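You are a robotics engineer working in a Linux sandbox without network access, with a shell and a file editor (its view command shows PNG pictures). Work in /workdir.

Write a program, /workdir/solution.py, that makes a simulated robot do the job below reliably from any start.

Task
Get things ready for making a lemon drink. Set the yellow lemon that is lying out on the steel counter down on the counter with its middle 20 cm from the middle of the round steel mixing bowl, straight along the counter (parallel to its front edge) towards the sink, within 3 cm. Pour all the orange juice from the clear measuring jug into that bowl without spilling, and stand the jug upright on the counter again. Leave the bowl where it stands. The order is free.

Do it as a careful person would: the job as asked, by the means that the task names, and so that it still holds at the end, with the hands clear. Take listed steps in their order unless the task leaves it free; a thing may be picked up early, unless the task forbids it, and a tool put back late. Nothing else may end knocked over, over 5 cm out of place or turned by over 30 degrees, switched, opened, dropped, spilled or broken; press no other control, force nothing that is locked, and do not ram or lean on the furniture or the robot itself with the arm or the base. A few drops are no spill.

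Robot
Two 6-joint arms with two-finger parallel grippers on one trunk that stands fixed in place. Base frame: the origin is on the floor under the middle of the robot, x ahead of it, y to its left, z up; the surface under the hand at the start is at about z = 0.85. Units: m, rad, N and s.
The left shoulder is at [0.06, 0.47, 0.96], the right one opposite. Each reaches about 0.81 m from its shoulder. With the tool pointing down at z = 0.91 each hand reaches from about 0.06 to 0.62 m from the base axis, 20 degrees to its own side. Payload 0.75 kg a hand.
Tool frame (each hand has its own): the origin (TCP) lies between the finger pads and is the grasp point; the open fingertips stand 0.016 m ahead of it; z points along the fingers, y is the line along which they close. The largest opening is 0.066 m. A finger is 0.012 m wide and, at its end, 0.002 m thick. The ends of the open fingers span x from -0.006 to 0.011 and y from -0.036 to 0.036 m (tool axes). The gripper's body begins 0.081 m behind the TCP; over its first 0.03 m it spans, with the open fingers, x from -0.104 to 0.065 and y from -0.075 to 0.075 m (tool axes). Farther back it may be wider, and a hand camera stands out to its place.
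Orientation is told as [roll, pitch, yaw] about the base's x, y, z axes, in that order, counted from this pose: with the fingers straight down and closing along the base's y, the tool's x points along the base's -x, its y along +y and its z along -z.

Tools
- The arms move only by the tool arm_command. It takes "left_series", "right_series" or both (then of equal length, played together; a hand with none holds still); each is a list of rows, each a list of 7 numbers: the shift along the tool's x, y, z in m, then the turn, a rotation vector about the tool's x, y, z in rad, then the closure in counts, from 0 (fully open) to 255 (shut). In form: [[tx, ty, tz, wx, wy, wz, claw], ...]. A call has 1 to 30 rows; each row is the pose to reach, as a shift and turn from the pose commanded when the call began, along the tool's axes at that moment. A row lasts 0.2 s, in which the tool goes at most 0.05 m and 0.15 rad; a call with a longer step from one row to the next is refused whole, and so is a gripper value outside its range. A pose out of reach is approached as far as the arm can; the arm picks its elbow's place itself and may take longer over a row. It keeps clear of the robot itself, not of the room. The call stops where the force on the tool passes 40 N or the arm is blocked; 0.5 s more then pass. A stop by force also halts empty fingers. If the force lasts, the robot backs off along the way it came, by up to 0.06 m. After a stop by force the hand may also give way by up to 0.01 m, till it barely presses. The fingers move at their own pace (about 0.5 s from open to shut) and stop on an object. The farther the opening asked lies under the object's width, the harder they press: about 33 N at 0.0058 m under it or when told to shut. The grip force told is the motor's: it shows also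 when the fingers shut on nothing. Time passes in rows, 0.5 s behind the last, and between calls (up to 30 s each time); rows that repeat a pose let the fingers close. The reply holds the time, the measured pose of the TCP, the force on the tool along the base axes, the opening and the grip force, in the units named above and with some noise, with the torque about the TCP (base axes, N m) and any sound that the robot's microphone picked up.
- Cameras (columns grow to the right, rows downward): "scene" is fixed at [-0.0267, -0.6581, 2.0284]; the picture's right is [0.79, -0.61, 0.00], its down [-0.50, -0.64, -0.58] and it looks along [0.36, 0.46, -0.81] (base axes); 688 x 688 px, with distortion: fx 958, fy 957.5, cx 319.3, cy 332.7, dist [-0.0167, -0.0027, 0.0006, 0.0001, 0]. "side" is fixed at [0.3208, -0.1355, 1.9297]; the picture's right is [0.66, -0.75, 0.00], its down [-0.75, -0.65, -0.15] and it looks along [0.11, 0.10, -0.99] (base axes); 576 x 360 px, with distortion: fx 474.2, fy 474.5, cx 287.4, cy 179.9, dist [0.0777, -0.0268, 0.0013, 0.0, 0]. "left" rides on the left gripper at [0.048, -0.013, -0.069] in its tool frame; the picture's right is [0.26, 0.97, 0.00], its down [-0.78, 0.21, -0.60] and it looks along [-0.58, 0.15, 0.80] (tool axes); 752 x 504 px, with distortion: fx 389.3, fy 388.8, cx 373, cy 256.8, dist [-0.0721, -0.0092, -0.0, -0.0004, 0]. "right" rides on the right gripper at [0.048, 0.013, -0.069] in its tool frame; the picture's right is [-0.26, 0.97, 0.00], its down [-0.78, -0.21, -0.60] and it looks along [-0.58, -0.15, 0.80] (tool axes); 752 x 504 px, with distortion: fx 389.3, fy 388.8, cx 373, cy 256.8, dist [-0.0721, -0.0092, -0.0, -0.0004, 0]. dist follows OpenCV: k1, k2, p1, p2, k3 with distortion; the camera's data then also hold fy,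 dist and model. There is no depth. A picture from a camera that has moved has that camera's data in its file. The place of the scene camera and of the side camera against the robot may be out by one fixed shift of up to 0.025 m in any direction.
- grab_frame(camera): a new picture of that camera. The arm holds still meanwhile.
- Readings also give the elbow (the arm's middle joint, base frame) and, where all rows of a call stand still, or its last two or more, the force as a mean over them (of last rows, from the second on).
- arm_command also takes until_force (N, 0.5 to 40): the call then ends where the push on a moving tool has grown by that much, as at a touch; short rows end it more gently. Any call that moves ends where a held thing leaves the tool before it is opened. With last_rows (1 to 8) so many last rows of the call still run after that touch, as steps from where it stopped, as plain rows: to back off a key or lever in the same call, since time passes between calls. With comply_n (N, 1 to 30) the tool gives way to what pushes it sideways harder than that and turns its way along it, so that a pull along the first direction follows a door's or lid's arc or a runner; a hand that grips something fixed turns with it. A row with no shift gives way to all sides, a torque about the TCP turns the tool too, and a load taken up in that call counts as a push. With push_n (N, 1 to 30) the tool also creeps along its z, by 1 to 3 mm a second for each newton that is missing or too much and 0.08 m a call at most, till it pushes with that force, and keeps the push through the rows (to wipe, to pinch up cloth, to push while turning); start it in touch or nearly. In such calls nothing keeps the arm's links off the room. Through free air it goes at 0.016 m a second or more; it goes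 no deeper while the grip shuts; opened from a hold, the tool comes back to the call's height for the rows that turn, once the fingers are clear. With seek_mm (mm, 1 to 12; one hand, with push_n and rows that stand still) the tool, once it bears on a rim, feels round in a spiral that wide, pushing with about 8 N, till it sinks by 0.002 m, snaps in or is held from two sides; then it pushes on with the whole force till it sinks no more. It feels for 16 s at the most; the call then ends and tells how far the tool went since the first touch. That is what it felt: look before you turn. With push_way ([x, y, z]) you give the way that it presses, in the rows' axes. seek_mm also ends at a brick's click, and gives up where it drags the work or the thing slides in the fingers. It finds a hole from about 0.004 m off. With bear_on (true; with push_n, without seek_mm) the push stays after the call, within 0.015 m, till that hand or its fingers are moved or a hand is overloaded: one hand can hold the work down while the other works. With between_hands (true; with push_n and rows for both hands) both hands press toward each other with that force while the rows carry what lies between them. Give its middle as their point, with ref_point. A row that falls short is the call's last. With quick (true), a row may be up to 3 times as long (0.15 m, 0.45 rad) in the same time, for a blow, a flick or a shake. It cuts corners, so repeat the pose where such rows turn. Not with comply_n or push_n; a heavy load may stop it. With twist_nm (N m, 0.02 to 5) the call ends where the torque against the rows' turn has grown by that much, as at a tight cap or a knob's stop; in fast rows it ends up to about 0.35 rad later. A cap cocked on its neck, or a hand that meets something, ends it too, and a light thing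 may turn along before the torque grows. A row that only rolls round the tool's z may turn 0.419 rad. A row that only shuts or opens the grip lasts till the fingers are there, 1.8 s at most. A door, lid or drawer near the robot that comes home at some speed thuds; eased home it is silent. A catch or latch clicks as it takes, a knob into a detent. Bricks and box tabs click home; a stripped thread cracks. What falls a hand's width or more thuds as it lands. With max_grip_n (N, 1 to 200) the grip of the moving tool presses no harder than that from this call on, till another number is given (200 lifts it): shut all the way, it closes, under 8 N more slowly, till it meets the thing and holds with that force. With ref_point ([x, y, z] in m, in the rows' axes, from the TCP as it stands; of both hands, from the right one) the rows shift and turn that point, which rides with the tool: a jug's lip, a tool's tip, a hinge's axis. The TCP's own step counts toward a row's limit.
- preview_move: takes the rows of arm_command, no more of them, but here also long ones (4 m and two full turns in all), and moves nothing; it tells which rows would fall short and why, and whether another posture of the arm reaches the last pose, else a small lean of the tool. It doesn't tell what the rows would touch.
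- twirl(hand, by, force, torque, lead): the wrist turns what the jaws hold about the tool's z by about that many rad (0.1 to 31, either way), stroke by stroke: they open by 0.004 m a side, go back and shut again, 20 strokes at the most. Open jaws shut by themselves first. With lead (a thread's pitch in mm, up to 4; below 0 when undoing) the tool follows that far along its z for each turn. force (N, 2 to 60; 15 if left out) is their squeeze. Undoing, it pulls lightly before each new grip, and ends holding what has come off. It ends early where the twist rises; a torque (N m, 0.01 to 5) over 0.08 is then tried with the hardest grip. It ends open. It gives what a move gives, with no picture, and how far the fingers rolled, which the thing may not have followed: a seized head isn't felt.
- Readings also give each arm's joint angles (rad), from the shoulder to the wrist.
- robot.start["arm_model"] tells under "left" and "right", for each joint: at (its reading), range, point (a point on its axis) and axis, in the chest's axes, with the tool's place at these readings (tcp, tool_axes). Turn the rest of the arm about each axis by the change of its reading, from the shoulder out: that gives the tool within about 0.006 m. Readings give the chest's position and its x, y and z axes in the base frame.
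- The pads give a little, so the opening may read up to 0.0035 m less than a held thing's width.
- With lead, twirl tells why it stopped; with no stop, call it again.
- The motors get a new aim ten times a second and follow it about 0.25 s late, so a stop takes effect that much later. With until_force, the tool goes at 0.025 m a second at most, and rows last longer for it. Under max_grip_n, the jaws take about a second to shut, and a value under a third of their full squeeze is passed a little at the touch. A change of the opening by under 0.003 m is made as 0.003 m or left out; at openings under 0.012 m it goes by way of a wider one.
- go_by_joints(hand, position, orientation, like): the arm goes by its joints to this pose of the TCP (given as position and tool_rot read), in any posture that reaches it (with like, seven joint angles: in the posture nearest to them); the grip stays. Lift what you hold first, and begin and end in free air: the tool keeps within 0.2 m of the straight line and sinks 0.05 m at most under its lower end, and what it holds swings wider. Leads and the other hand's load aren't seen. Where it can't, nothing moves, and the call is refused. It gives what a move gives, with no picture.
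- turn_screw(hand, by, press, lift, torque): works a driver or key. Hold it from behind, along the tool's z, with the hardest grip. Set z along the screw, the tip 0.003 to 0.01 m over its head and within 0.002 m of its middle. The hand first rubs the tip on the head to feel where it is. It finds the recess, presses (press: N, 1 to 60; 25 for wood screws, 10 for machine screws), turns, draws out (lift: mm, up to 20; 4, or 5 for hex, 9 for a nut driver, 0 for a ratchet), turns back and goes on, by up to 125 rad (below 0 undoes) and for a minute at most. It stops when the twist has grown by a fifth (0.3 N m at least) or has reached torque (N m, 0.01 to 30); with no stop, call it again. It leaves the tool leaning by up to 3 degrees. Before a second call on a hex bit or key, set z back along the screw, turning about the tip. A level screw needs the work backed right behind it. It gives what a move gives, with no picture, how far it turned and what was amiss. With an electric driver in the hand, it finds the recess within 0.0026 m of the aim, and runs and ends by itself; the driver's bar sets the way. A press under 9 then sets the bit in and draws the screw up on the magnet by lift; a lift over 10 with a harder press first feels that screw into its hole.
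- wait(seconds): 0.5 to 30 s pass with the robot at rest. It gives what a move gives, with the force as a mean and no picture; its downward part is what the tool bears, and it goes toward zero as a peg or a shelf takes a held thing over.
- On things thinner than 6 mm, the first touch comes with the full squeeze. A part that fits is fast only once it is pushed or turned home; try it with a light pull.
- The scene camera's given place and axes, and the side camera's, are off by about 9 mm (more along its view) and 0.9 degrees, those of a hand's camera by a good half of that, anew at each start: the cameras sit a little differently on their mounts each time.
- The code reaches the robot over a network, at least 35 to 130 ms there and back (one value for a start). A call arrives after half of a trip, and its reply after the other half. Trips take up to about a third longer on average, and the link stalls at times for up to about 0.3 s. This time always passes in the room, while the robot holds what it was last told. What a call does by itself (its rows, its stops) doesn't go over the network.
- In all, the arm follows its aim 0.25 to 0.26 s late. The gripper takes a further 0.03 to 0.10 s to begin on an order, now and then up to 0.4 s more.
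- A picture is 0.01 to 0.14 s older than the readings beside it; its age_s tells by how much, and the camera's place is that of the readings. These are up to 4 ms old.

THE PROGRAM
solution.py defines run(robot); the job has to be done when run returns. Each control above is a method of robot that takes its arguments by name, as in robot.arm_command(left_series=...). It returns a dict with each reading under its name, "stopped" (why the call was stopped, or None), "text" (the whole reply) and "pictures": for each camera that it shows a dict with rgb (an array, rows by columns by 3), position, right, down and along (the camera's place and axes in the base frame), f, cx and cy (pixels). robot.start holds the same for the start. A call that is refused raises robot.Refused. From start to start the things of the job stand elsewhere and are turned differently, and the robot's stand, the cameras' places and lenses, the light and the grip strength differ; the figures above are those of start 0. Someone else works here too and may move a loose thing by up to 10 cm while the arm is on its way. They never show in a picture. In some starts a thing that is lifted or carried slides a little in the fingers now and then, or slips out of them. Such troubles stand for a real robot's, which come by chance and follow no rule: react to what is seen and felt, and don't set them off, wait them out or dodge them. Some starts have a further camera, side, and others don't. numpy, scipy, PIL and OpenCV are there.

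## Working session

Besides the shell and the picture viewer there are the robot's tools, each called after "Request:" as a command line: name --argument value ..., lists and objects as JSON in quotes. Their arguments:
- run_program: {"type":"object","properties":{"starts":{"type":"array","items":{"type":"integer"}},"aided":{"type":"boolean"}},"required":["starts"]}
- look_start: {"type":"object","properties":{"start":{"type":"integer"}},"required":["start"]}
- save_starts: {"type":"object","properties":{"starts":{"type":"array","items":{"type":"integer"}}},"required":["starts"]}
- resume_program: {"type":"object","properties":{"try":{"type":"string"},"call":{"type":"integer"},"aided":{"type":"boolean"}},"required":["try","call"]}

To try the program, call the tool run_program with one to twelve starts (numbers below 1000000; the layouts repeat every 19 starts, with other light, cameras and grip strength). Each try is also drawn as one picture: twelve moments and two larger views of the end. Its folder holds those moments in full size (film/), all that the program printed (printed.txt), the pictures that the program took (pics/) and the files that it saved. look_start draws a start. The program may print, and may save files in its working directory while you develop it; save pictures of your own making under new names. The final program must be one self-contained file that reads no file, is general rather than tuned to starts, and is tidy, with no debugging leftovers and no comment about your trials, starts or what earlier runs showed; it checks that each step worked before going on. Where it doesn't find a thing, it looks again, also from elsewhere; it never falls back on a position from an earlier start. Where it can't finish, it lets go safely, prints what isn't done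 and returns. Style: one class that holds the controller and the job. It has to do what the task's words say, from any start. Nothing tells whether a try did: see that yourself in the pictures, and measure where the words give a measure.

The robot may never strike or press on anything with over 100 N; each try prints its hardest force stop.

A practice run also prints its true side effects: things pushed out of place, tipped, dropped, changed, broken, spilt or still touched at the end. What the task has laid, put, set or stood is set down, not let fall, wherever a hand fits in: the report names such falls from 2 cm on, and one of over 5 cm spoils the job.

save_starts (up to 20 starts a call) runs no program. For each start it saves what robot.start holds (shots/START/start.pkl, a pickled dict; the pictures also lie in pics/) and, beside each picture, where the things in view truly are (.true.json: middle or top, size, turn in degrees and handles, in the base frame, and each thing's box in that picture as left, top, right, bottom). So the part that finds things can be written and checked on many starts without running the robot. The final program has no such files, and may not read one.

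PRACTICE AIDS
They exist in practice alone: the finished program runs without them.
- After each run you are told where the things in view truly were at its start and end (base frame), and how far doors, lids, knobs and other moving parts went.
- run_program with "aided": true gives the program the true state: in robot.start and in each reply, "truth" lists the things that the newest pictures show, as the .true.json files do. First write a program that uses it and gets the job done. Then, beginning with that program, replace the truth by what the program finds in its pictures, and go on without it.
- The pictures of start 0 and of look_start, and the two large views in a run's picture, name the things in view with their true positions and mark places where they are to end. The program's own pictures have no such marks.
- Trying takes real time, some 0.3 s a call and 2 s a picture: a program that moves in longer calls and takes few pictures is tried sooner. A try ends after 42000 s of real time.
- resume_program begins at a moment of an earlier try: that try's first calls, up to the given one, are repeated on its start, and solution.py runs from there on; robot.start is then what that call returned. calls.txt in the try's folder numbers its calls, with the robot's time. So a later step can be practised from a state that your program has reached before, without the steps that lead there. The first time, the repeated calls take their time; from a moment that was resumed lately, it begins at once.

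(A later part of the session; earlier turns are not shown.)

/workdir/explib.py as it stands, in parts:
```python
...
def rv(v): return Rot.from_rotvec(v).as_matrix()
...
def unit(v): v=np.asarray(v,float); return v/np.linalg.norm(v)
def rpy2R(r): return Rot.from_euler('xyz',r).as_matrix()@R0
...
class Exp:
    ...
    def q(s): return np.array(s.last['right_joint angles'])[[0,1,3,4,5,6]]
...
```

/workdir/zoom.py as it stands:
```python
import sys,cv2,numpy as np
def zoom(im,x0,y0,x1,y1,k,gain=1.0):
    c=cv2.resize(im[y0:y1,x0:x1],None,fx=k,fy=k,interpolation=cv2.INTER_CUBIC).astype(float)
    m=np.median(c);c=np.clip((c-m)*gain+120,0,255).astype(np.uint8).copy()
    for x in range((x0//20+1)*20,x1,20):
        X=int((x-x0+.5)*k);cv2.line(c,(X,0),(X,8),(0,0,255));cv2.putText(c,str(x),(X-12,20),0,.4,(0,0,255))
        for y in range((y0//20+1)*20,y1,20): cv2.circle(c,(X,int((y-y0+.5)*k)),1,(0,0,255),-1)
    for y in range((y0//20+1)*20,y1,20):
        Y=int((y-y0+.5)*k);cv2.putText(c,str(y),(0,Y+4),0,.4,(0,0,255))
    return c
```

View /workdir/v/a.png

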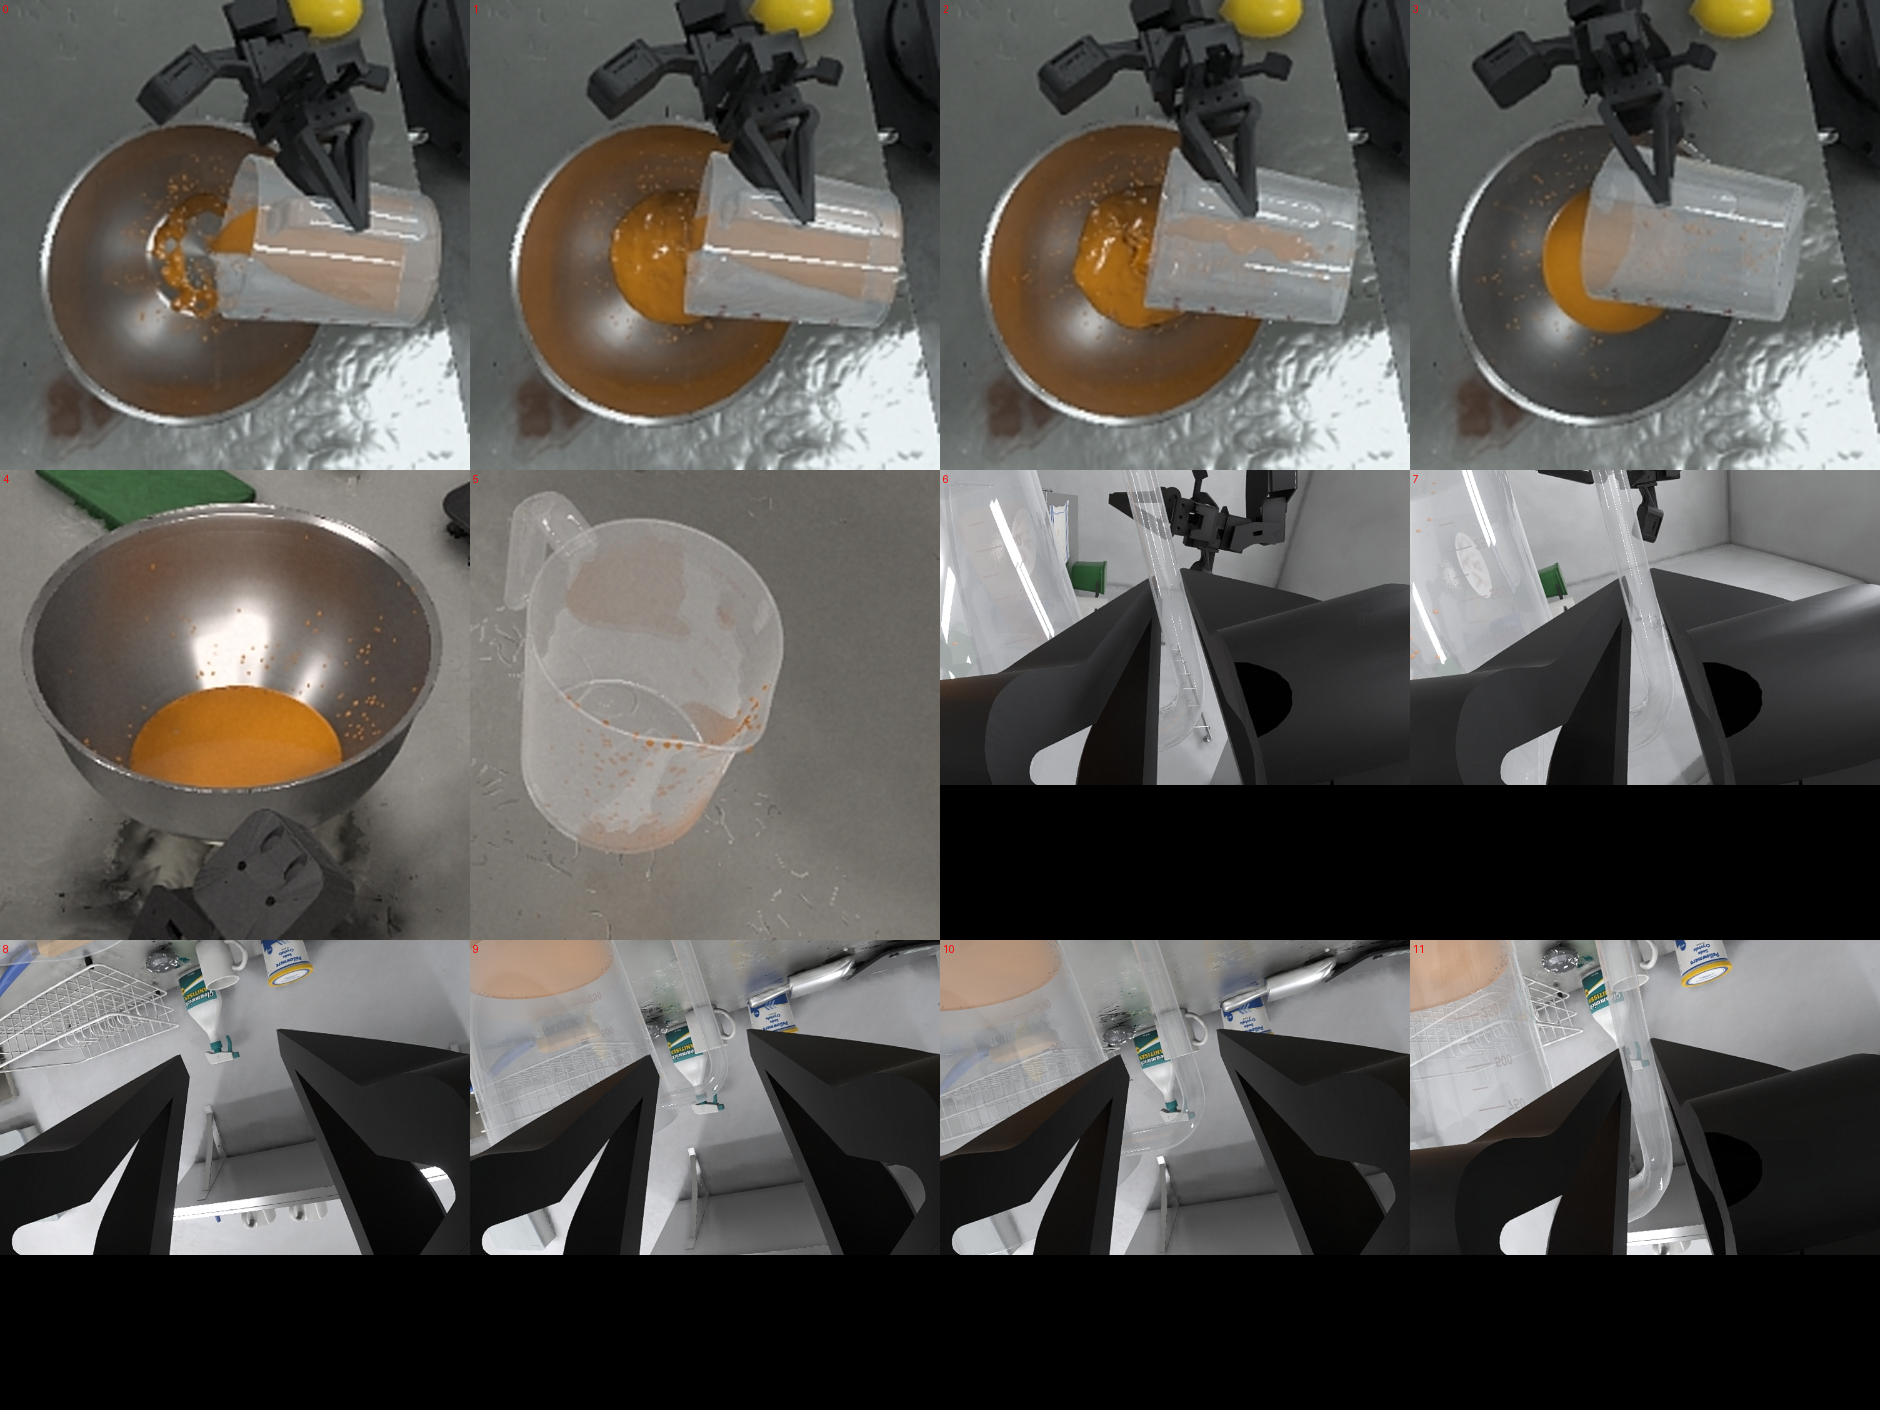

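```bash
cd /workdir
cat > fing.py <<'E'
from explib import *
from scipy.optimize import least_squares
def undist(P,uv):
    K=np.array([[P['f'],0,P['cx']],[0,P['fy'],P['cy']],[0,0,1]])
    return cv2.undistortPoints(np.array(uv,float).reshape(-1,1,2),K,np.array(P['dist'],float)).reshape(-1,2)
def corners(P,flip=False):
    g=cv2.GaussianBlur(P['rgb'].astype(np.float32).mean(2),(0,0),.7)
    m=(g<.55*np.median(g[:150])).astype(np.uint8);m=cv2.morphologyEx(m,cv2.MORPH_OPEN,np.ones((3,3)))
    n,lab=cv2.connectedComponents(m);out=[]
    cs,_=cv2.findContours(m,cv2.RETR_EXTERNAL,cv2.CHAIN_APPROX_NONE)
    cs=[c for c in cs if cv2.contourArea(c)>15000]
    return [cv2.approxPolyDP(c,2.5,True)[:,0] for c in cs]
for s in range(19):
    d=pickle.load(open(f'shots/{s}/start.pkl','rb'))
    print(s,[[tuple(map(int,q)) for q in c if 120<q[0]<680 and q[1]<330] for c in corners(d['pictures']['right'])])
for f in ['002_start11','003_start10']:
  for l in pickle.load(open(f'runs/{f}/log.pkl','rb')):
    if l['tag'] in('ob0','half','shut','top pre') and l['cam']=='right': print(l['tag'],l['read']['right_gripper_width'],[[tuple(map(int,q)) for q in c][:14] for c in corners(l['pic'])])
E
python3 fing.py | cut -c1-260; python3 - <<'E'
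from zoom import *
a=zoom(cv2.imread('/workdir/runs/002_start11/pics/004_right.png'),120,150,640,400,2,2.)
cv2.imwrite('/workdir/v/a.png',a)
E
```

```text
0 [[(214, 228), (139, 269), (232, 265), (232, 258)], [(507, 156), (509, 198), (571, 162)]]
1 [[(222, 236), (217, 236), (123, 294), (236, 260)], [(471, 174), (473, 211), (480, 227), (458, 234), (452, 231), (438, 239), (426, 240), (421, 253), (486, 242), (492, 250), (648, 214), (650, 208), (645, 214), (639, 213), (635, 207), (640, 203), (646, 204), (6
2 [[(228, 210), (137, 256), (167, 311), (170, 313), (243, 241)], [(491, 144), (493, 182), (548, 146)]]
3 [[(251, 196), (198, 293), (199, 297), (265, 224)], [(515, 125), (516, 164), (653, 236), (628, 127)]]
4 [[(253, 219), (126, 295), (268, 251)], [(592, 94), (588, 107), (580, 111), (574, 124), (587, 121), (584, 133), (575, 141), (578, 148), (576, 156), (519, 153), (521, 190), (587, 309), (586, 314), (581, 313), (576, 319), (571, 319), (588, 325), (582, 317), (59
5 [[(230, 200), (172, 305), (246, 230)], [(512, 127), (513, 167), (541, 219), (495, 228), (490, 235), (490, 246), (512, 236), (550, 234), (671, 257), (599, 128)]]
6 [[(216, 214), (232, 242)], [(488, 147), (490, 187), (516, 243), (506, 250), (518, 248), (536, 280), (624, 162)]]
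7 [[(236, 214), (232, 213), (182, 309), (249, 245)], [(483, 152), (485, 189), (537, 297), (539, 306), (536, 310), (545, 313), (670, 175), (671, 134), (677, 111), (669, 118), (666, 129), (657, 136), (660, 149), (650, 151), (651, 155), (659, 157), (661, 175), (6
8 [[(247, 225), (135, 293), (256, 294), (261, 291), (259, 271), (262, 252)], [(510, 161), (511, 197), (569, 310), (564, 326), (575, 327), (579, 329), (672, 188), (661, 181), (645, 183)]]
9 [[(250, 191), (264, 225)], [(509, 126), (511, 165), (592, 314), (648, 244), (658, 246), (656, 132)]]
10 [[(236, 222), (131, 283), (251, 255)], [(493, 159), (495, 196), (507, 223), (457, 231), (449, 236), (447, 248), (466, 242), (515, 239), (658, 183), (511, 159)]]
11 [[(239, 246), (121, 321), (254, 273)], [(499, 185), (500, 220), (522, 187)]]
12 [[(235, 203), (250, 232)], [(506, 135), (507, 175), (678, 284), (629, 143)]]
13 [[(237, 212), (173, 325), (252, 241)], [(512, 147), (514, 189), (601, 156)]]
14 [[(252, 216), (266, 245)], [(491, 160), (493, 193), (559, 329), (678, 190), (590, 174), (588, 158), (592, 155), (591, 150), (583, 151), (570, 170)]]
15 [[(239, 212), (122, 278), (121, 268), (254, 245)], [(500, 147), (502, 183), (586, 154), (585, 148), (592, 132), (585, 138), (582, 152)]]
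16 [[(250, 219), (131, 287), (125, 286), (122, 272), (264, 247)], [(498, 158), (499, 193), (676, 324), (678, 321), (665, 183), (656, 178)]]
17 [[(246, 220), (239, 221), (136, 285), (261, 252)], [(510, 153), (511, 191), (583, 327), (624, 165)]]
18 [[(235, 235), (126, 300), (243, 307), (247, 301), (253, 301), (247, 293), (251, 264)], [(508, 171), (509, 209), (632, 192)]]
ob0 0.066 [[(245, 239), (23, 392), (21, 390), (27, 382), (12, 379), (7, 382), (5, 373), (0, 374), (0, 503), (37, 503), (93, 478), (174, 373), (176, 375), (131, 467)], [(748, 167), (743, 169), (740, 165), (738, 169), (673, 179), (650, 193), (652, 198), (645, 21
half 0.033 [[(413, 257), (364, 258), (345, 253), (326, 242), (310, 253), (296, 232), (191, 309), (159, 315), (141, 312), (123, 313), (122, 318), (109, 316), (111, 330), (100, 333)], [(679, 0), (631, 1), (605, 64), (603, 81), (590, 101), (584, 103), (577, 113),
shut 0.0 [[(679, 0), (632, 0), (603, 81), (594, 97), (569, 122), (559, 145), (566, 161), (498, 306), (366, 217), (360, 217), (236, 328), (226, 315), (216, 314), (211, 306)]]
shut 0.0096 [[(744, 502), (715, 449), (721, 421), (720, 397), (709, 356), (691, 318), (662, 281), (640, 264), (620, 256), (603, 257), (577, 265), (555, 260), (527, 245), (389, 187)]]
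top pre 0.0475 [[(269, 215), (264, 215), (180, 267), (34, 364), (36, 367), (85, 367), (45, 375), (0, 377), (0, 503), (61, 503), (42, 489), (41, 477), (45, 467), (57, 458)], [(751, 0), (686, 1), (645, 82), (579, 194), (468, 169), (455, 169), (459, 202), (541, 4
```

View /workdir/v/a.png

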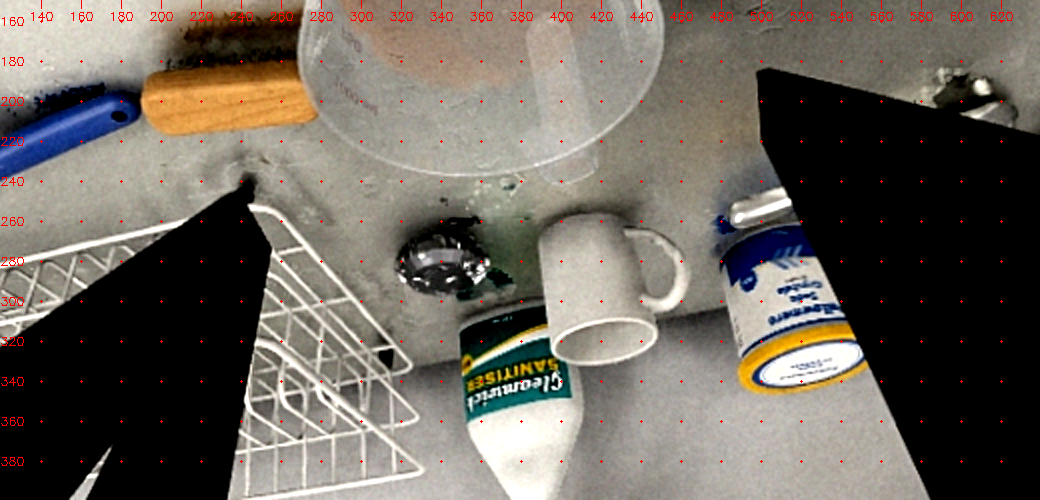

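```bash
cd /workdir; cat > fing2.py <<'E'
from explib import *
from scipy.optimize import least_squares
from scipy.ndimage import map_coordinates
C={0:[(214,228),(232,260),(507,156),(509,198)],1:[(222,233),(236,260),(471,174),(473,211)],2:[(228,210),(243,241),(491,144),(493,182)],3:[(251,196),(265,224),(515,125),(516,164)],4:[(253,219),(268,251),(519,153),(521,190)],5:[(230,200),(246,230),(512,127),(513,167)],6:[(216,214),(232,242),(488,147),(490,187)],7:[(235,213),(249,245),(483,152),(485,189)],8:[(247,225),(262,252),(510,161),(511,197)],9:[(250,191),(264,222),(509,126),(511,165)],10:[(236,222),(251,253),(493,159),(495,196)],11:[(239,246),(254,273),(499,185),(500,220)],12:[(235,203),(250,232),(506,135),(507,175)],13:[(237,212),(252,241),(512,147),(514,189)],14:[(252,216),(266,245),(491,160),(493,193)],15:[(239,212),(254,243),(500,147),(502,183)],16:[(250,219),(264,247),(498,158),(499,193)],17:[(246,220),(261,250),(510,153),(511,191)],18:[(235,235),(251,264),(508,171),(509,209)]}
D={s:pickle.load(open(f'shots/{s}/start.pkl','rb')) for s in C}
MP=[];MR=[]
for d in D.values():
    P=d['pictures']['right'];R=rpy2R(d['right_tool_rot']);MP.append(R.T@(P['position']-d['right_position']));MR.append(np.array([P['right'],P['down'],P['along']])@R)
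mp=np.mean(MP,0);A=np.mean(MR,0);print(mp,A)
def pr(X,dx):
    c=(X-mp-dx[:3])@rv(dx[3:])@A.T;x=c[:,:2]/c[:,2:];r2=(x**2).sum(1,keepdims=True);k=P['dist']
    return x*(1+k[0]*r2+k[1]*r2**2)*[P['f'],P['fy']]+[P['cx'],P['cy']]
# edge points along the four long edges
E={}
for s,c in C.items():
    g=D[s]['pictures']['right']['rgb'].astype(float).mean(2);E[s]=[]
    for k,dr in enumerate([(-.84,.54),(-.16,.99),(.98,.18),(.47,.88)]):
        dr=unit(dr);n=np.array([dr[1],-dr[0]])*(-1 if k in(0,3) else 1);pts=[]
        for t in range(10,110,6):
            o=np.arange(-12,12,.25);Q=c[k]+t*dr+o[:,None]*n;v=np.log(map_coordinates(g,Q.T[::-1],order=1)+15);j=np.argmax(v[6:]-v[:-6])+3
            if (v[6:]-v[:-6]).max()>.35: pts.append(Q[j])
        E[s].append(np.array(pts))
M=np.array([1,-1,1])
def lines(x):
    a,b,da,db=x[:3],x[3:6],x[6:9],x[9:12]
    return [(a*M,(a+da)*M),(b*M,(b+db)*M),(a,a+da),(b,b+db)]
def res(x):
    o=[];Ls=lines(x)
    for i,s in enumerate(C):
        dx=x[12+6*i:18+6*i];o+=list((pr(np.array([l[0] for l in Ls]),dx)-C[s]).ravel()/1.5)
        for l,pts in zip(Ls,E[s]):
            if len(pts)==0: continue
            u=pr(l[0]+np.linspace(0,.5,2)[:,None]*(l[1]-l[0]),dx);t=unit(u[1]-u[0]);o+=list((pts-u[0])@[t[1],-t[0]])
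        o+=list(dx[:3]/.003)+list(dx[3:]/.006)
    return np.r_[o,(np.linalg.norm(x[6:9])-.03)*1e4,(np.linalg.norm(x[9:12])-.03)*1e4]
r=least_squares(res,np.r_[.006,.034,.016,-.006,.033,.016,.005,.01,-.028,-.005,0,-.03,np.zeros(6*19)],x_scale=.01,loss='soft_l1')
print(np.round(r.x[:12].reshape(4,3),4));dx=r.x[12:].reshape(-1,6);print(np.round(dx.std(0)*[1e3,1e3,1e3,57,57,57],2),np.round(dx.mean(0)*1e3,2),np.median(np.abs(r.fun)));print(np.round(dx[[5,10,11]]*1e3,1))
E
python3 fing2.py
```

```text
[ 0.04762686  0.01287758 -0.0691008 ] [[-2.56126286e-01  9.66638673e-01 -2.19270533e-04]
 [-7.75690197e-01 -2.05665578e-01 -5.96647002e-01]
 [-5.76790071e-01 -1.52655111e-01  8.02501629e-01]]
[[ 0.0151  0.0275  0.0016]
 [ 0.0076  0.0266 -0.0003]
 [ 0.0055  0.0115 -0.0272]
 [-0.0104  0.0028 -0.028 ]]
[2.87 2.19 3.44 0.22 0.12 0.26] [ 0.02 -1.91 -0.05  0.69  0.04  1.61] 0.16385206631046462
[[-5.2 -3.8  2.6 -3.2 -2.1  4. ]
 [ 1.5 -0.7 -0.7 -1.7 -0.3  1.8]
 [ 5.3 -0.7  2.6 -2.4  1.6  1. ]]
```

```bash
cd /workdir; sed -i 's/return np.r_\[o,(np.linalg.norm(x\[6:9\])/return np.r_[o,(x[4]-.033)*1e5,(np.linalg.norm(x[6:9])/' fing2.py; cat >> fing2.py <<'E'
Ls=lines(r.x)
for w in (.066,.033,0): print(w,np.round(pr(np.array([l[0]-np.sign(l[0][1])*np.array([0,.033-w/2,0]) for l in Ls]),dx[11]),1).tolist())
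E
python3 fing2.py
```

```text
[ 0.04762686  0.01287758 -0.0691008 ] [[-2.56126286e-01  9.66638673e-01 -2.19270533e-04]
 [-7.75690197e-01 -2.05665578e-01 -5.96647002e-01]
 [-5.76790071e-01 -1.52655111e-01  8.02501629e-01]]
[[ 0.0074  0.034   0.0184]
 [-0.002   0.033   0.0161]
 [ 0.0055  0.0114 -0.0272]
 [-0.0103  0.0027 -0.028 ]]
[3.54 2.69 4.25 0.22 0.13 0.26] [ 0.01  0.63 -0.08  0.06  0.04  1.28] 0.1632541360091954
[[-6.4 -1.7  3.2 -3.6 -2.3  3.8]
 [ 1.8  2.  -0.9 -2.6 -0.2  1.4]
 [ 6.5  2.1  3.2 -3.3  1.9  0.4]]
0.066 [[238.5, 243.2], [254.9, 274.3], [499.4, 182.4], [500.6, 220.7]]
0.033 [[296.5, 229.4], [311.7, 261.9], [431.4, 197.9], [435.0, 235.0]]
0 [[358.3, 214.9], [371.8, 248.8], [366.0, 213.1], [371.8, 248.8]]
```

```bash
cd /workdir
cat > head.py <<'E'
"""Pour the orange juice into the mixing bowl and lay the lemon 20 cm beside it.

The right arm does the work. Things are found by fitting outlines of their
shapes to the pictures: coarsely in the fixed cameras, closely in the hand's.
"""
import itertools

import cv2
import numpy as np
from scipy.spatial.transform import Rotation

UP = np.array([0.0, 0.0, 1.0])
FLAT = np.array([1.0, 1.0, 0.0])
TOOL_DOWN = np.diag([-1.0, 1.0, -1.0])

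COUNTER_Z = 0.85
TO_SINK = np.array([0.0, -1.0, 0.0])
WORK_AREA = ((0.22, 0.72), (-0.62, 0.40))

BOWL_RADIUS, BOWL_HEIGHT = 0.129, 0.125
LEMON_HALF_LENGTH, LEMON_RADIUS, LEMON_GAP = 0.037, 0.0287, 0.20

# The jug's frame lies in the middle of its foot, with x towards the handle.
JUG_HEIGHT, JUG_FOOT_RADIUS, JUG_RIM_RADIUS = 0.145, 0.0504, 0.060
JUG_LIP = np.array([-0.0732, 0.0, 0.142])
HANDLE_X, HANDLE_TOP, HANDLE_END = 0.094, 0.134, 0.050
HANDLE_HALF_WIDTH, HANDLE_HALF_THICKNESS = 0.011, 0.005

UPPER_ARM, FOREARM, HAND, ELBOW_OFFSET = 0.3058, 0.30, 0.20, 0.196
FULL_OPENING = 0.066


def turn(vector):
    return Rotation.from_rotvec(vector).as_matrix()


def turn_of(matrix):
    return Rotation.from_matrix(matrix).as_rotvec()


def about_y(angle):
    c, s = np.cos(angle), np.sin(angle)
    return np.array([[c, 0.0, s], [0.0, 1.0, 0.0], [-s, 0.0, c]])


def about_z(angle):
    c, s = np.cos(angle), np.sin(angle)
    return np.array([[c, -s, 0.0], [s, c, 0.0], [0.0, 0.0, 1.0]])


def unit(vector):
    return vector / (np.linalg.norm(vector, axis=-1, keepdims=True) + 1e-12)


def heading(vector):
    return float(np.arctan2(vector[1], vector[0]))


def towards(angle):
    return np.array([np.cos(angle), np.sin(angle), 0.0])


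def apart(a, b):
    return float(np.linalg.norm((a - b)[:2]))


def ring(radius, height, angles):
    return np.stack([radius * np.cos(angles), radius * np.sin(angles), height + 0 * angles], -1)


def pieces(points):
    return np.stack([points[:-1], points[1:]], 1)


def line(start, end, count):
    return pieces(np.linspace(start, end, count + 1))


class LemonDrink:
E
cat > vision.py <<'E'
    # ------------------------------------------------------------ pictures

    @staticmethod
    def develop(picture, shift=0.0):
        """A picture with its colour cast and brightness evened out, and its camera."""
        rgb = picture["rgb"].astype(np.float32)
        light = rgb.mean(2)
        mid = rgb[(light > 0.5 * np.percentile(light, 75)) & (rgb.max(2) < 235)]
        rgb /= np.median(mid / mid.mean(1, keepdims=True), 0)
        rgb = cv2.GaussianBlur(rgb * (130.0 / np.median(mid)), (0, 0), 0.8)
        return {"rgb": rgb, "fields": {},
                "place": np.array(picture["position"]) + shift,
                "axes": np.array([picture["right"], picture["down"], picture["along"]]),
                "focal": np.array([picture["f"], picture.get("fy", picture["f"])]),
                "middle": np.array([picture["cx"], picture["cy"]]),
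                "dist": np.array(picture.get("dist", np.zeros(5)), float)}

    @staticmethod
    def project(view, points):
        """Pixels of points; those far outside the view land far outside the picture."""
        seen = (points - view["place"]) @ view["axes"].T
        depth = np.maximum(seen[..., 2], 1e-3)
        x, y = seen[..., 0] / depth, seen[..., 1] / depth
        k1, k2, p1, p2, k3 = view["dist"]
        r2 = np.minimum(x * x + y * y, 2.0)
        gain = 1 + r2 * (k1 + r2 * (k2 + r2 * k3)) + 2 * (p1 * y + p2 * x).clip(-0.01, 0.01)
        return np.stack([x * gain + p2 * r2, y * gain + p1 * r2], -1) * view["focal"] + view["middle"]

    @staticmethod
    def ray(view, pixel):
        bent = ((np.asarray(pixel) - view["middle"]) / view["focal"]).reshape(1, 1, 2)
        x, y = cv2.undistortPoints(bent, np.eye(3), view["dist"]).ravel()
        return unit(np.array([x, y, 1.0]) @ view["axes"])

    def at_height(self, view, pixel, height):
        way = self.ray(view, pixel)
        return view["place"] + way * (height - view["place"][2]) / min(way[2], -1e-3)

    @staticmethod
    def sample(field, pixels):
        flat = pixels.reshape(-1, pixels.shape[-2], 2).astype(np.float32)
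        values = cv2.remap(field, flat, None, cv2.INTER_LINEAR, borderMode=cv2.BORDER_CONSTANT)
        return values.reshape(pixels.shape[:-1] + field.shape[2:])

    @staticmethod
    def tint(view):
        """Hue in degrees, saturation and brightness."""
        if "tint" not in view["fields"]:
            view["fields"]["tint"] = cv2.split(cv2.cvtColor(view["rgb"], cv2.COLOR_RGB2HSV))
        return view["fields"]["tint"]

    def edges(self, view, kind, blur):
        """Edge directions as doubled angles, so that faint outlines count as strong ones do."""
        fields = view["fields"]
        if kind not in fields:
            red, green, blue = cv2.split(view["rgb"])
            colour = (red + green) / 2 - blue
            layers = [colour] if kind == "colour" else [(red + green + blue) / 3, 0.5 * colour]
            slopes = [(cv2.Sobel(layer, cv2.CV_32F, 1, 0), cv2.Sobel(layer, cv2.CV_32F, 0, 1))
                      for layer in layers]
            xx, yy, xy = (sum(s[i] * s[j] for s in slopes) for i, j in ((0, 0), (1, 1), (0, 1)))
            floor = 4 * np.median(xx + yy) + (90.0 if kind == "colour" else 12.0) ** 2
            scale = cv2.dilate(xx + yy, np.ones((3, 3))) + floor
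            fields[kind] = np.dstack([(yy - xx) / scale, -2 * xy / scale])
        if (kind, blur) not in fields:
            fields[kind, blur] = cv2.GaussianBlur(fields[kind], (0, 0), blur)
        return fields[kind, blur]

    # ------------------------------------------------------- fitting shapes

    def support(self, view, outline, kind, blur):
        """How well each piece of an outline lies on an edge of its own direction."""
        ends = self.project(view, outline)
        way = unit(ends[..., 1, :] - ends[..., 0, :])
        edge = self.sample(self.edges(view, kind, blur), ends.mean(-2))
        return edge[..., 0] * (way[..., 0] ** 2 - way[..., 1] ** 2) \
            + edge[..., 1] * 2 * way[..., 0] * way[..., 1]

    def rate(self, view, outline, pivot, moves, kind, blur):
        """Mean support of an outline after each move (a shift, and a turn about the pivot)."""
        rates = []
        for part in np.array_split(moves, 1 + len(moves) // 500):
            moved = (outline - pivot).reshape(-1, 3) @ turn(part[:, 3:]).transpose(0, 2, 1)
            moved = (moved + pivot + part[:, None, :3]).reshape(len(part), -1, 2, 3)
            rates.append(self.support(view, moved, kind, blur).mean(1))
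        return np.concatenate(rates)

    def sweep(self, view, shape, pose, moves, kind="all", blur=2.0):
        """The best of the given moves of a shape, and the rates of them all."""
        place, axes = pose
        outline = shape(axes.T @ (view["place"] - place)) @ axes.T + place
        rates = self.rate(view, outline, place, moves, kind, blur)
        best = moves[rates.argmax()]
        return (place + best[:3], turn(best[3:]) @ axes), rates

    def fit(self, view, shape, pose, spread, kind="all", blurs=(3.0, 2.0, 1.2, 0.8)):
        """Draw a shape onto the picture's edges by ever narrower random search.

        shape gives the outline as seen from a point of its own frame; spread
        tells how far each shift and turn may be off. Returns the pose and its rate.
        """
        place, axes = pose
        spread = np.asarray(spread, float)
        random = np.random.default_rng(0)
        mean, cover = np.zeros(6), np.eye(6)
        for blur in blurs:
            move = mean * spread
            eye = (turn(move[3:]) @ axes).T @ (view["place"] - place - move[:3])
            outline = shape(eye) @ axes.T + place
            pivot = outline.mean((0, 1))
            for _ in range(5):
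                tries = np.vstack([mean, random.multivariate_normal(mean, cover, 400)])
                moves = tries * spread
                moves[:, :3] += (turn(moves[:, 3:]) - np.eye(3)) @ (pivot - place)
                rates = self.rate(view, outline, pivot, moves, kind, blur)
                best = tries[np.argsort(0.003 / blur * (tries ** 2).sum(1) - rates)[:40]]
                cover = 0.3 * cover + 0.7 * (best - mean).T @ (best - mean) / len(best)
                mean = best.mean(0)
            cover = 2.0 * cover + 1e-4 * np.eye(6)
        move = mean * spread
        return (place + move[:3], turn(move[3:]) @ axes), float(rates[0])

    @staticmethod
    def grid(*ranges):
        """Moves from one (way, values) pair for each dimension; a way has six numbers."""
        ways = np.array([way for way, _ in ranges], float)
        return np.array(list(itertools.product(*(values for _, values in ranges)))) @ ways

    @staticmethod
    def finger_shape(_eye):
        top, low = np.array([0.0074, 0.034, 0.0184]), np.array([-0.002, 0.033, 0.0161])
        finger = np.vstack([line(top, top + [0.0037, 0.0076, -0.018], 12), line(top, low, 8),
                            line(low, low + [-0.0069, 0.0018, -0.019], 12)])
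        return np.vstack([finger, finger * [1, -1, 1]])

    @staticmethod
    def bowl_shape(_eye):
        angles = np.linspace(0, 2 * np.pi, 61)
        return np.vstack([pieces(ring(BOWL_RADIUS, BOWL_HEIGHT - 0.002, angles)),
                          pieces(ring(BOWL_RADIUS - 0.006, BOWL_HEIGHT - 0.001, angles))])

    @staticmethod
    def lemon_shape(eye):
        size = np.array([LEMON_HALF_LENGTH, LEMON_RADIUS, LEMON_RADIUS])
        eye = eye / size
        across = unit(np.cross(eye, [1.0, 0.01, 0.0]))
        along = unit(np.cross(eye, across))
        angles = np.linspace(0, 2 * np.pi, 73)[:, None]
        circle = np.sqrt(1 - 1 / (eye @ eye)) * (np.cos(angles) * across + np.sin(angles) * along)
        return pieces((eye / (eye @ eye) + circle) * size)

    @staticmethod
    def wall_radius(height):
        return JUG_FOOT_RADIUS + (JUG_RIM_RADIUS - JUG_FOOT_RADIUS) * height / JUG_HEIGHT

    @staticmethod
    def rim_shape(spout=1.0):
        angles = np.linspace(-np.pi, np.pi, 73)
        bulge = spout * np.sin(np.clip(1 - (np.pi - np.abs(angles)) / 0.57, 0, 1) * np.pi / 2) ** 2
        return pieces(ring(JUG_RIM_RADIUS - 0.0005 - bulge * (JUG_LIP[0] + JUG_RIM_RADIUS),
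                           JUG_HEIGHT + bulge * (JUG_LIP[2] - JUG_HEIGHT), angles))

    def wall_shape(self, eye):
        """The two flanks of the jug and the near edge of its foot."""
        half = np.arccos(min(self.wall_radius(eye[2]) / np.hypot(eye[0], eye[1]), 0.999))
        angles = heading(eye) + np.linspace(-half, half, 21)
        foot = ring(JUG_FOOT_RADIUS, 0.001, angles)
        top = ring(self.wall_radius(0.12), 0.12, angles)
        return np.vstack([pieces(foot), line(foot[0], top[0], 16), line(foot[-1], top[-1], 16)])

    def juice_shape(self, level):
        return pieces(ring(self.wall_radius(level) - 0.002, level, np.linspace(0, 2 * np.pi, 41)))

    @staticmethod
    def handle_shape(eye):
        bend = np.linspace(0, np.pi / 2, 5)[1:-1]
        spine = np.vstack([
            np.linspace([JUG_RIM_RADIUS + 0.002, 0, HANDLE_TOP], [HANDLE_X - 0.01, 0, HANDLE_TOP], 8),
            np.stack([HANDLE_X - 0.01 + 0.01 * np.sin(bend), 0 * bend,
                      HANDLE_TOP - 0.01 + 0.01 * np.cos(bend)], 1),
            np.linspace([HANDLE_X, 0, HANDLE_TOP - 0.01], [HANDLE_X, 0, HANDLE_END + 0.004], 18)])
        way = unit(np.gradient(spine, axis=0))
        out = unit(np.cross(way, eye - spine))
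        wide = np.array([0.0, HANDLE_HALF_WIDTH, 0.0])
        thick = np.cross(way, [0.0, HANDLE_HALF_THICKNESS, 0.0])
        a, b = (out @ wide)[:, None], (out * thick).sum(1, keepdims=True)
        flank = (a * wide + b * thick) / np.hypot(a, b)
        return np.vstack([pieces(spine + flank), pieces(spine - flank)])

    def body_shape(self, eye):
        return np.vstack([self.rim_shape(0.0), self.wall_shape(eye)])

    def jug_shape(self, eye):
        return np.vstack([self.rim_shape(), self.wall_shape(eye), self.handle_shape(eye)])

    # -------------------------------------------------------- finding things

    @staticmethod
    def in_area(place):
        return all(low <= value <= high for value, (low, high) in zip(place, WORK_AREA))

    def area_grid(self, step):
        (x0, x1), (y0, y1) = WORK_AREA
        return self.grid((np.eye(6)[0], np.arange(x0, x1, step)), (np.eye(6)[1], np.arange(y0, y1, step)))

    def lemon_in(self, view):
        """The lemon's pose in a picture, or None."""
        hue, saturation, value = self.tint(view)
        mask = (hue > 40) & (hue < 66) & (saturation > 0.55) & (value > 110)
        mask = cv2.morphologyEx(mask.astype(np.uint8), cv2.MORPH_OPEN, np.ones((3, 3)))
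        count, _, stats, middles = cv2.connectedComponentsWithStats(mask)
        found = []
        for area, middle in zip(stats[1:count, cv2.CC_STAT_AREA], middles[1:count]):
            place = self.at_height(view, middle, COUNTER_Z + LEMON_RADIUS)
            reach = np.linalg.norm(place - view["place"])
            share = area / (np.pi * LEMON_RADIUS * LEMON_HALF_LENGTH * (view["focal"][0] / reach) ** 2)
            if self.in_area(place) and 0.25 < share < 2.5:
                found.append((abs(np.log(share)), place))
        if not found:
            return None
        pose = (min(found, key=lambda item: item[0])[1], np.eye(3))
        shifts = np.arange(-0.024, 0.025, 0.003)
        moves = self.grid((np.eye(6)[0], shifts), (np.eye(6)[1], shifts))
        tries = [self.sweep(view, self.lemon_shape, (pose[0], about_z(yaw)), moves, "colour")
                 for yaw in np.arange(0, np.pi, np.pi / 12)]
        pose = max(tries, key=lambda item: item[1].max())[0]
        pose, rate = self.fit(view, self.lemon_shape, pose, [0.003, 0.003, 0, 0, 0, 0.15], "colour", (1.2, 0.8))
        return pose, rate

    def bowl_in(self, view):
        """The middle of the bowl's foot in a picture, or None."""
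        pose = (COUNTER_Z * UP, np.eye(3))
        pose, _ = self.sweep(view, self.bowl_shape, pose, self.area_grid(0.006))
        pose, rate = self.fit(view, self.bowl_shape, pose, [0.004, 0.004, 0, 0, 0, 0], blurs=(1.2, 0.8))
        return pose[0], rate

    def jug_places_in(self, view):
        """Likely places of the filled jug, the best first: where orange lies inside its outline."""
        hue, saturation, _ = self.tint(view)
        orange = np.clip((saturation - 0.1) / 0.25, 0, 1) * ((hue > 12) & (hue < 40))
        moves = self.area_grid(0.008)
        places = moves[:, :3] + COUNTER_Z * UP
        disc = np.vstack([ring(r, 0.025, np.arange(0, 6.28, 0.006 / r)) for r in (0.015, 0.03, 0.042)])
        rates = self.sample(orange.astype(np.float32), self.project(view, places[:, None] + disc)).mean(1)
        found = []
        for _ in range(3):
            place = places[rates.argmax()]
            if rates.max() < 0.2:
                break
            shifts = np.arange(-0.04, 0.041, 0.003)
            pose, edge = self.sweep(view, self.body_shape, (place, np.eye(3)),
                                    self.grid((np.eye(6)[0], shifts), (np.eye(6)[1], shifts)), blur=1.2)
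            found.append((rates.max(), edge.max(), pose[0], place))
            rates[np.linalg.norm(places - place, axis=1) < 0.1] = 0
        return found
E
cat > tv.py <<'E'
import pickle,json,glob,time,sys
exec(open('head.py').read()+open('vision.py').read())
np.set_printoptions(precision=3,suppress=True,linewidth=200)
def truth(s):
    T={}
    for f in glob.glob(f'shots/{s}/pics/*.true.json'):
        for t in json.load(open(f))['things']: T[t['name']]=t
    j=T['printed measuring jug'];y=np.radians(j['yaw'])
    return np.array(T['lemon']['centre']),np.radians(T['lemon']['yaw']),np.array(T['steel mixing bowl']['centre']),np.array(j['centre'])-.0133*towards(y),y
mm=lambda v:np.round(np.array(v)*1000).astype(int).tolist()
if __name__=='__main__':
  S=LemonDrink()
  for s in (map(int,sys.argv[1:]) if len(sys.argv)>1 else range(19)):
    d=pickle.load(open(f'shots/{s}/start.pkl','rb'));L,ly,B,J,jy=truth(s)
    for c in('scene','side'):
        if c not in d['pictures']: continue
        t=time.time();v=S.develop(d['pictures'][c]);l=S.lemon_in(v);b=S.bowl_in(v);js=S.jug_places_in(v)
        print(s,c,'L',None if l is None else (mm((l[0][0]-L)[:2]),round((np.degrees(heading(l[0][1][:,0])-ly)+90)%180-90),round(l[1],2)),'B',mm((b[0]-B)[:2]),round(b[1],2),'rel',None if l is None else mm((b[0]-B-l[0][0]+L)[:2]),'J',[(round(float(a),2),round(float(e),2),mm((p-J)[:2])) for a,e,p,q in js],round(time.time()-t,1))
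E
python3 tv.py
```

```text
0 scene L ([14, 11], -9, 0.67) B [17, 10] 0.4 rel [3, -1] J [(0.68, 0.1, [62, -199]), (0.38, 0.4, [19, 13])] 1.1
0 side L ([6, -12], -3, 0.71) B [6, -15] 0.38 rel [0, -2] J [(0.99, 0.41, [14, -6]), (0.51, 0.11, [58, -210])] 1.6
1 scene L ([5, -15], -11, 0.55) B [12, -7] 0.37 rel [7, 8] J [(0.85, 0.17, [-5, -16]), (0.27, 0.22, [13, -18]), (0.27, 0.07, [321, 583])] 1.6
1 side L ([8, -28], -2, 0.64) B [9, -23] 0.51 rel [0, 5] J [(0.57, 0.26, [13, -26]), (0.4, 0.15, [275, -89]), (0.21, 0.09, [314, 591])] 1.4
2 scene L ([-1, -35], 12, 0.63) B [-4, -34] 0.36 rel [-3, 0] J [(0.51, 0.26, [-2, -31])] 1.1
2 side L ([-4, -24], -9, 0.59) B [-5, -22] 0.48 rel [-1, 2] J [(0.56, 0.17, [-7, -23]), (0.4, 0.07, [255, -156]), (0.21, 0.13, [228, 539])] 1.5
3 scene L ([18, 10], -6, 0.59) B [31, 13] 0.39 rel [13, 3] J [(0.6, 0.37, [24, 7])] 1.4
3 side L ([14, -19], -2, 0.57) B [14, -22] 0.37 rel [0, -3] J [(0.77, 0.26, [15, -14]), (0.37, 0.02, [97, -201])] 1.0
4 scene L ([5, -15], 4, 0.7) B [3, -13] 0.41 rel [-1, 3] J [(0.79, 0.11, [170, -42]), (0.59, 0.18, [7, -14])] 1.0
4 side L ([38, -6], -1, 0.63) B [37, -4] 0.46 rel [-1, 3] J [(0.45, 0.06, [267, -13]), (0.32, 0.29, [37, -2])] 1.0
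5 scene L ([5, 11], -10, 0.69) B [9, 6] 0.37 rel [4, -4] J [(0.47, 0.13, [17, 22]), (0.26, 0.04, [145, -151]), (0.25, 0.35, [7, 10])] 1.1
5 side L ([-1, 9], -3, 0.68) B [7, 11] 0.42 rel [8, 2] J [(0.78, 0.34, [2, 4]), (0.49, 0.1, [203, -129])] 1.0
6 scene L ([12, -14], -11, 0.56) B [12, -13] 0.34 rel [1, 1] J [(0.56, 0.21, [12, -10]), (0.32, 0.11, [217, 498]), (0.22, 0.05, [-6, 17])] 1.5
6 side L ([5, -17], 0, 0.59) B [10, -10] 0.45 rel [5, 7] J [(0.55, 0.17, [6, -18]), (0.34, 0.11, [148, -190]), (0.26, 0.08, [235, 555])] 1.0
7 scene L ([-20, 26], 6, 0.59) B [-16, 36] 0.37 rel [4, 10] J [(0.6, 0.23, [-25, 22]), (0.53, 0.11, [103, -72]), (0.33, 0.15, [175, 658])] 1.3
7 side L ([-25, -16], -8, 0.63) B [-25, -12] 0.5 rel [0, 4] J [(0.91, 0.33, [-29, -16]), (0.45, 0.14, [88, -83])] 1.6
8 scene L ([20, 26], -4, 0.59) B [19, 21] 0.32 rel [0, -6] J [(0.56, 0.18, [16, 23]), (0.28, 0.07, [201, -23]), (0.23, 0.17, [277, 617])] 1.0
8 side L ([7, 25], 1, 0.67) B [8, 21] 0.53 rel [1, -4] J [(0.86, 0.27, [4, 22]), (0.45, 0.05, [279, -72]), (0.22, 0.14, [303, 550])] 1.1
9 scene L ([-6, -15], -8, 0.6) B [-2, -14] 0.34 rel [4, 2] J [(0.45, 0.27, [-2, -14]), (0.27, 0.09, [18, 16])] 1.0
9 side L ([-24, 2], 0, 0.72) B [-19, 5] 0.44 rel [5, 3] J [(0.99, 0.48, [-20, 1]), (0.51, 0.11, [63, -153])] 0.9
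10 scene L ([0, -15], -4, 0.63) B [7, -19] 0.37 rel [7, -4] J [(0.73, 0.07, [207, -148]), (0.5, 0.36, [0, -11]), (0.36, 0.15, [21, -9])] 1.0
10 side L ([8, -9], -1, 0.67) B [9, -8] 0.48 rel [1, 1] J [(0.94, 0.39, [11, -5]), (0.44, 0.11, [274, -115])] 0.9
11 scene L ([-15, 1], -5, 0.6) B [-12, -5] 0.4 rel [3, -6] J [(0.84, 0.35, [-13, -5])] 1.1
11 side L ([3, -10], 2, 0.63) B [4, -13] 0.49 rel [2, -2] J [(0.93, 0.32, [0, -14]), (0.42, 0.08, [126, -207])] 1.1
12 scene L ([-15, -12], 12, 0.65) B [-17, -9] 0.39 rel [-2, 3] J [(0.63, 0.06, [98, -118]), (0.57, 0.36, [-16, -12])] 1.1
12 side L ([-16, -12], 0, 0.69) B [-18, -8] 0.42 rel [-2, 4] J [(0.78, 0.37, [-14, -12]), (0.6, 0.12, [144, -92])] 0.9
13 scene L ([-19, -12], 5, 0.65) B [-27, -7] 0.37 rel [-7, 6] J [(0.63, 0.27, [-16, -6])] 0.9
13 side L ([-16, -29], -5, 0.59) B [-14, -25] 0.44 rel [1, 3] J [(0.96, 0.33, [-17, -25]), (0.4, 0.07, [98, -268]), (0.2, 0.13, [105, 486])] 0.9
14 scene L ([-22, -25], -5, 0.53) B [-20, -24] 0.36 rel [2, 1] J [(0.82, 0.27, [-19, -21]), (0.28, 0.16, [7, -24])] 0.9
14 side L ([-11, -14], 6, 0.65) B [-10, -12] 0.44 rel [1, 2] J [(0.58, 0.21, [-8, -12]), (0.47, 0.1, [185, -166]), (0.24, 0.08, [227, 587])] 0.9
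15 scene L ([-18, 48], 10, 0.6) B [-18, 56] 0.3 rel [0, 9] J [(0.48, 0.22, [-12, 44]), (0.31, 0.1, [166, 565])] 1.0
15 side L ([16, 14], 1, 0.69) B [15, 15] 0.45 rel [-1, 1] J [(0.73, 0.37, [16, 15]), (0.62, 0.11, [135, -103])] 0.9
16 scene L ([21, -45], -1, 0.38) B [21, -47] 0.36 rel [0, -2] J [(0.28, 0.11, [233, 407]), (0.27, 0.19, [9, -18])] 1.0
16 side L ([-9, -30], -4, 0.65) B [-10, -26] 0.47 rel [0, 4] J [(0.95, 0.38, [-8, -29]), (0.41, 0.08, [217, -276]), (0.21, 0.17, [249, 419])] 1.0
17 scene L ([0, -28], -2, 0.59) B [0, -28] 0.27 rel [0, -1] J [(0.88, 0.36, [-3, -14]), (0.54, 0.11, [185, -100])] 1.1
17 side L ([-1, -6], -3, 0.61) B [-2, -2] 0.47 rel [-1, 5] J [(0.57, 0.18, [3, 2]), (0.39, 0.07, [212, -72]), (0.26, 0.07, [191, 624])] 1.1
18 scene L ([6, -5], -2, 0.61) B [5, -4] 0.43 rel [0, 1] J [(0.85, 0.25, [5, -1]), (0.44, 0.1, [117, -24]), (0.23, 0.1, [4, -46])] 1.2
18 side L ([10, -15], -1, 0.66) B [11, -13] 0.39 rel [1, 3] J [(0.66, 0.21, [9, -17]), (0.45, 0.1, [204, -106])] 1.1
```

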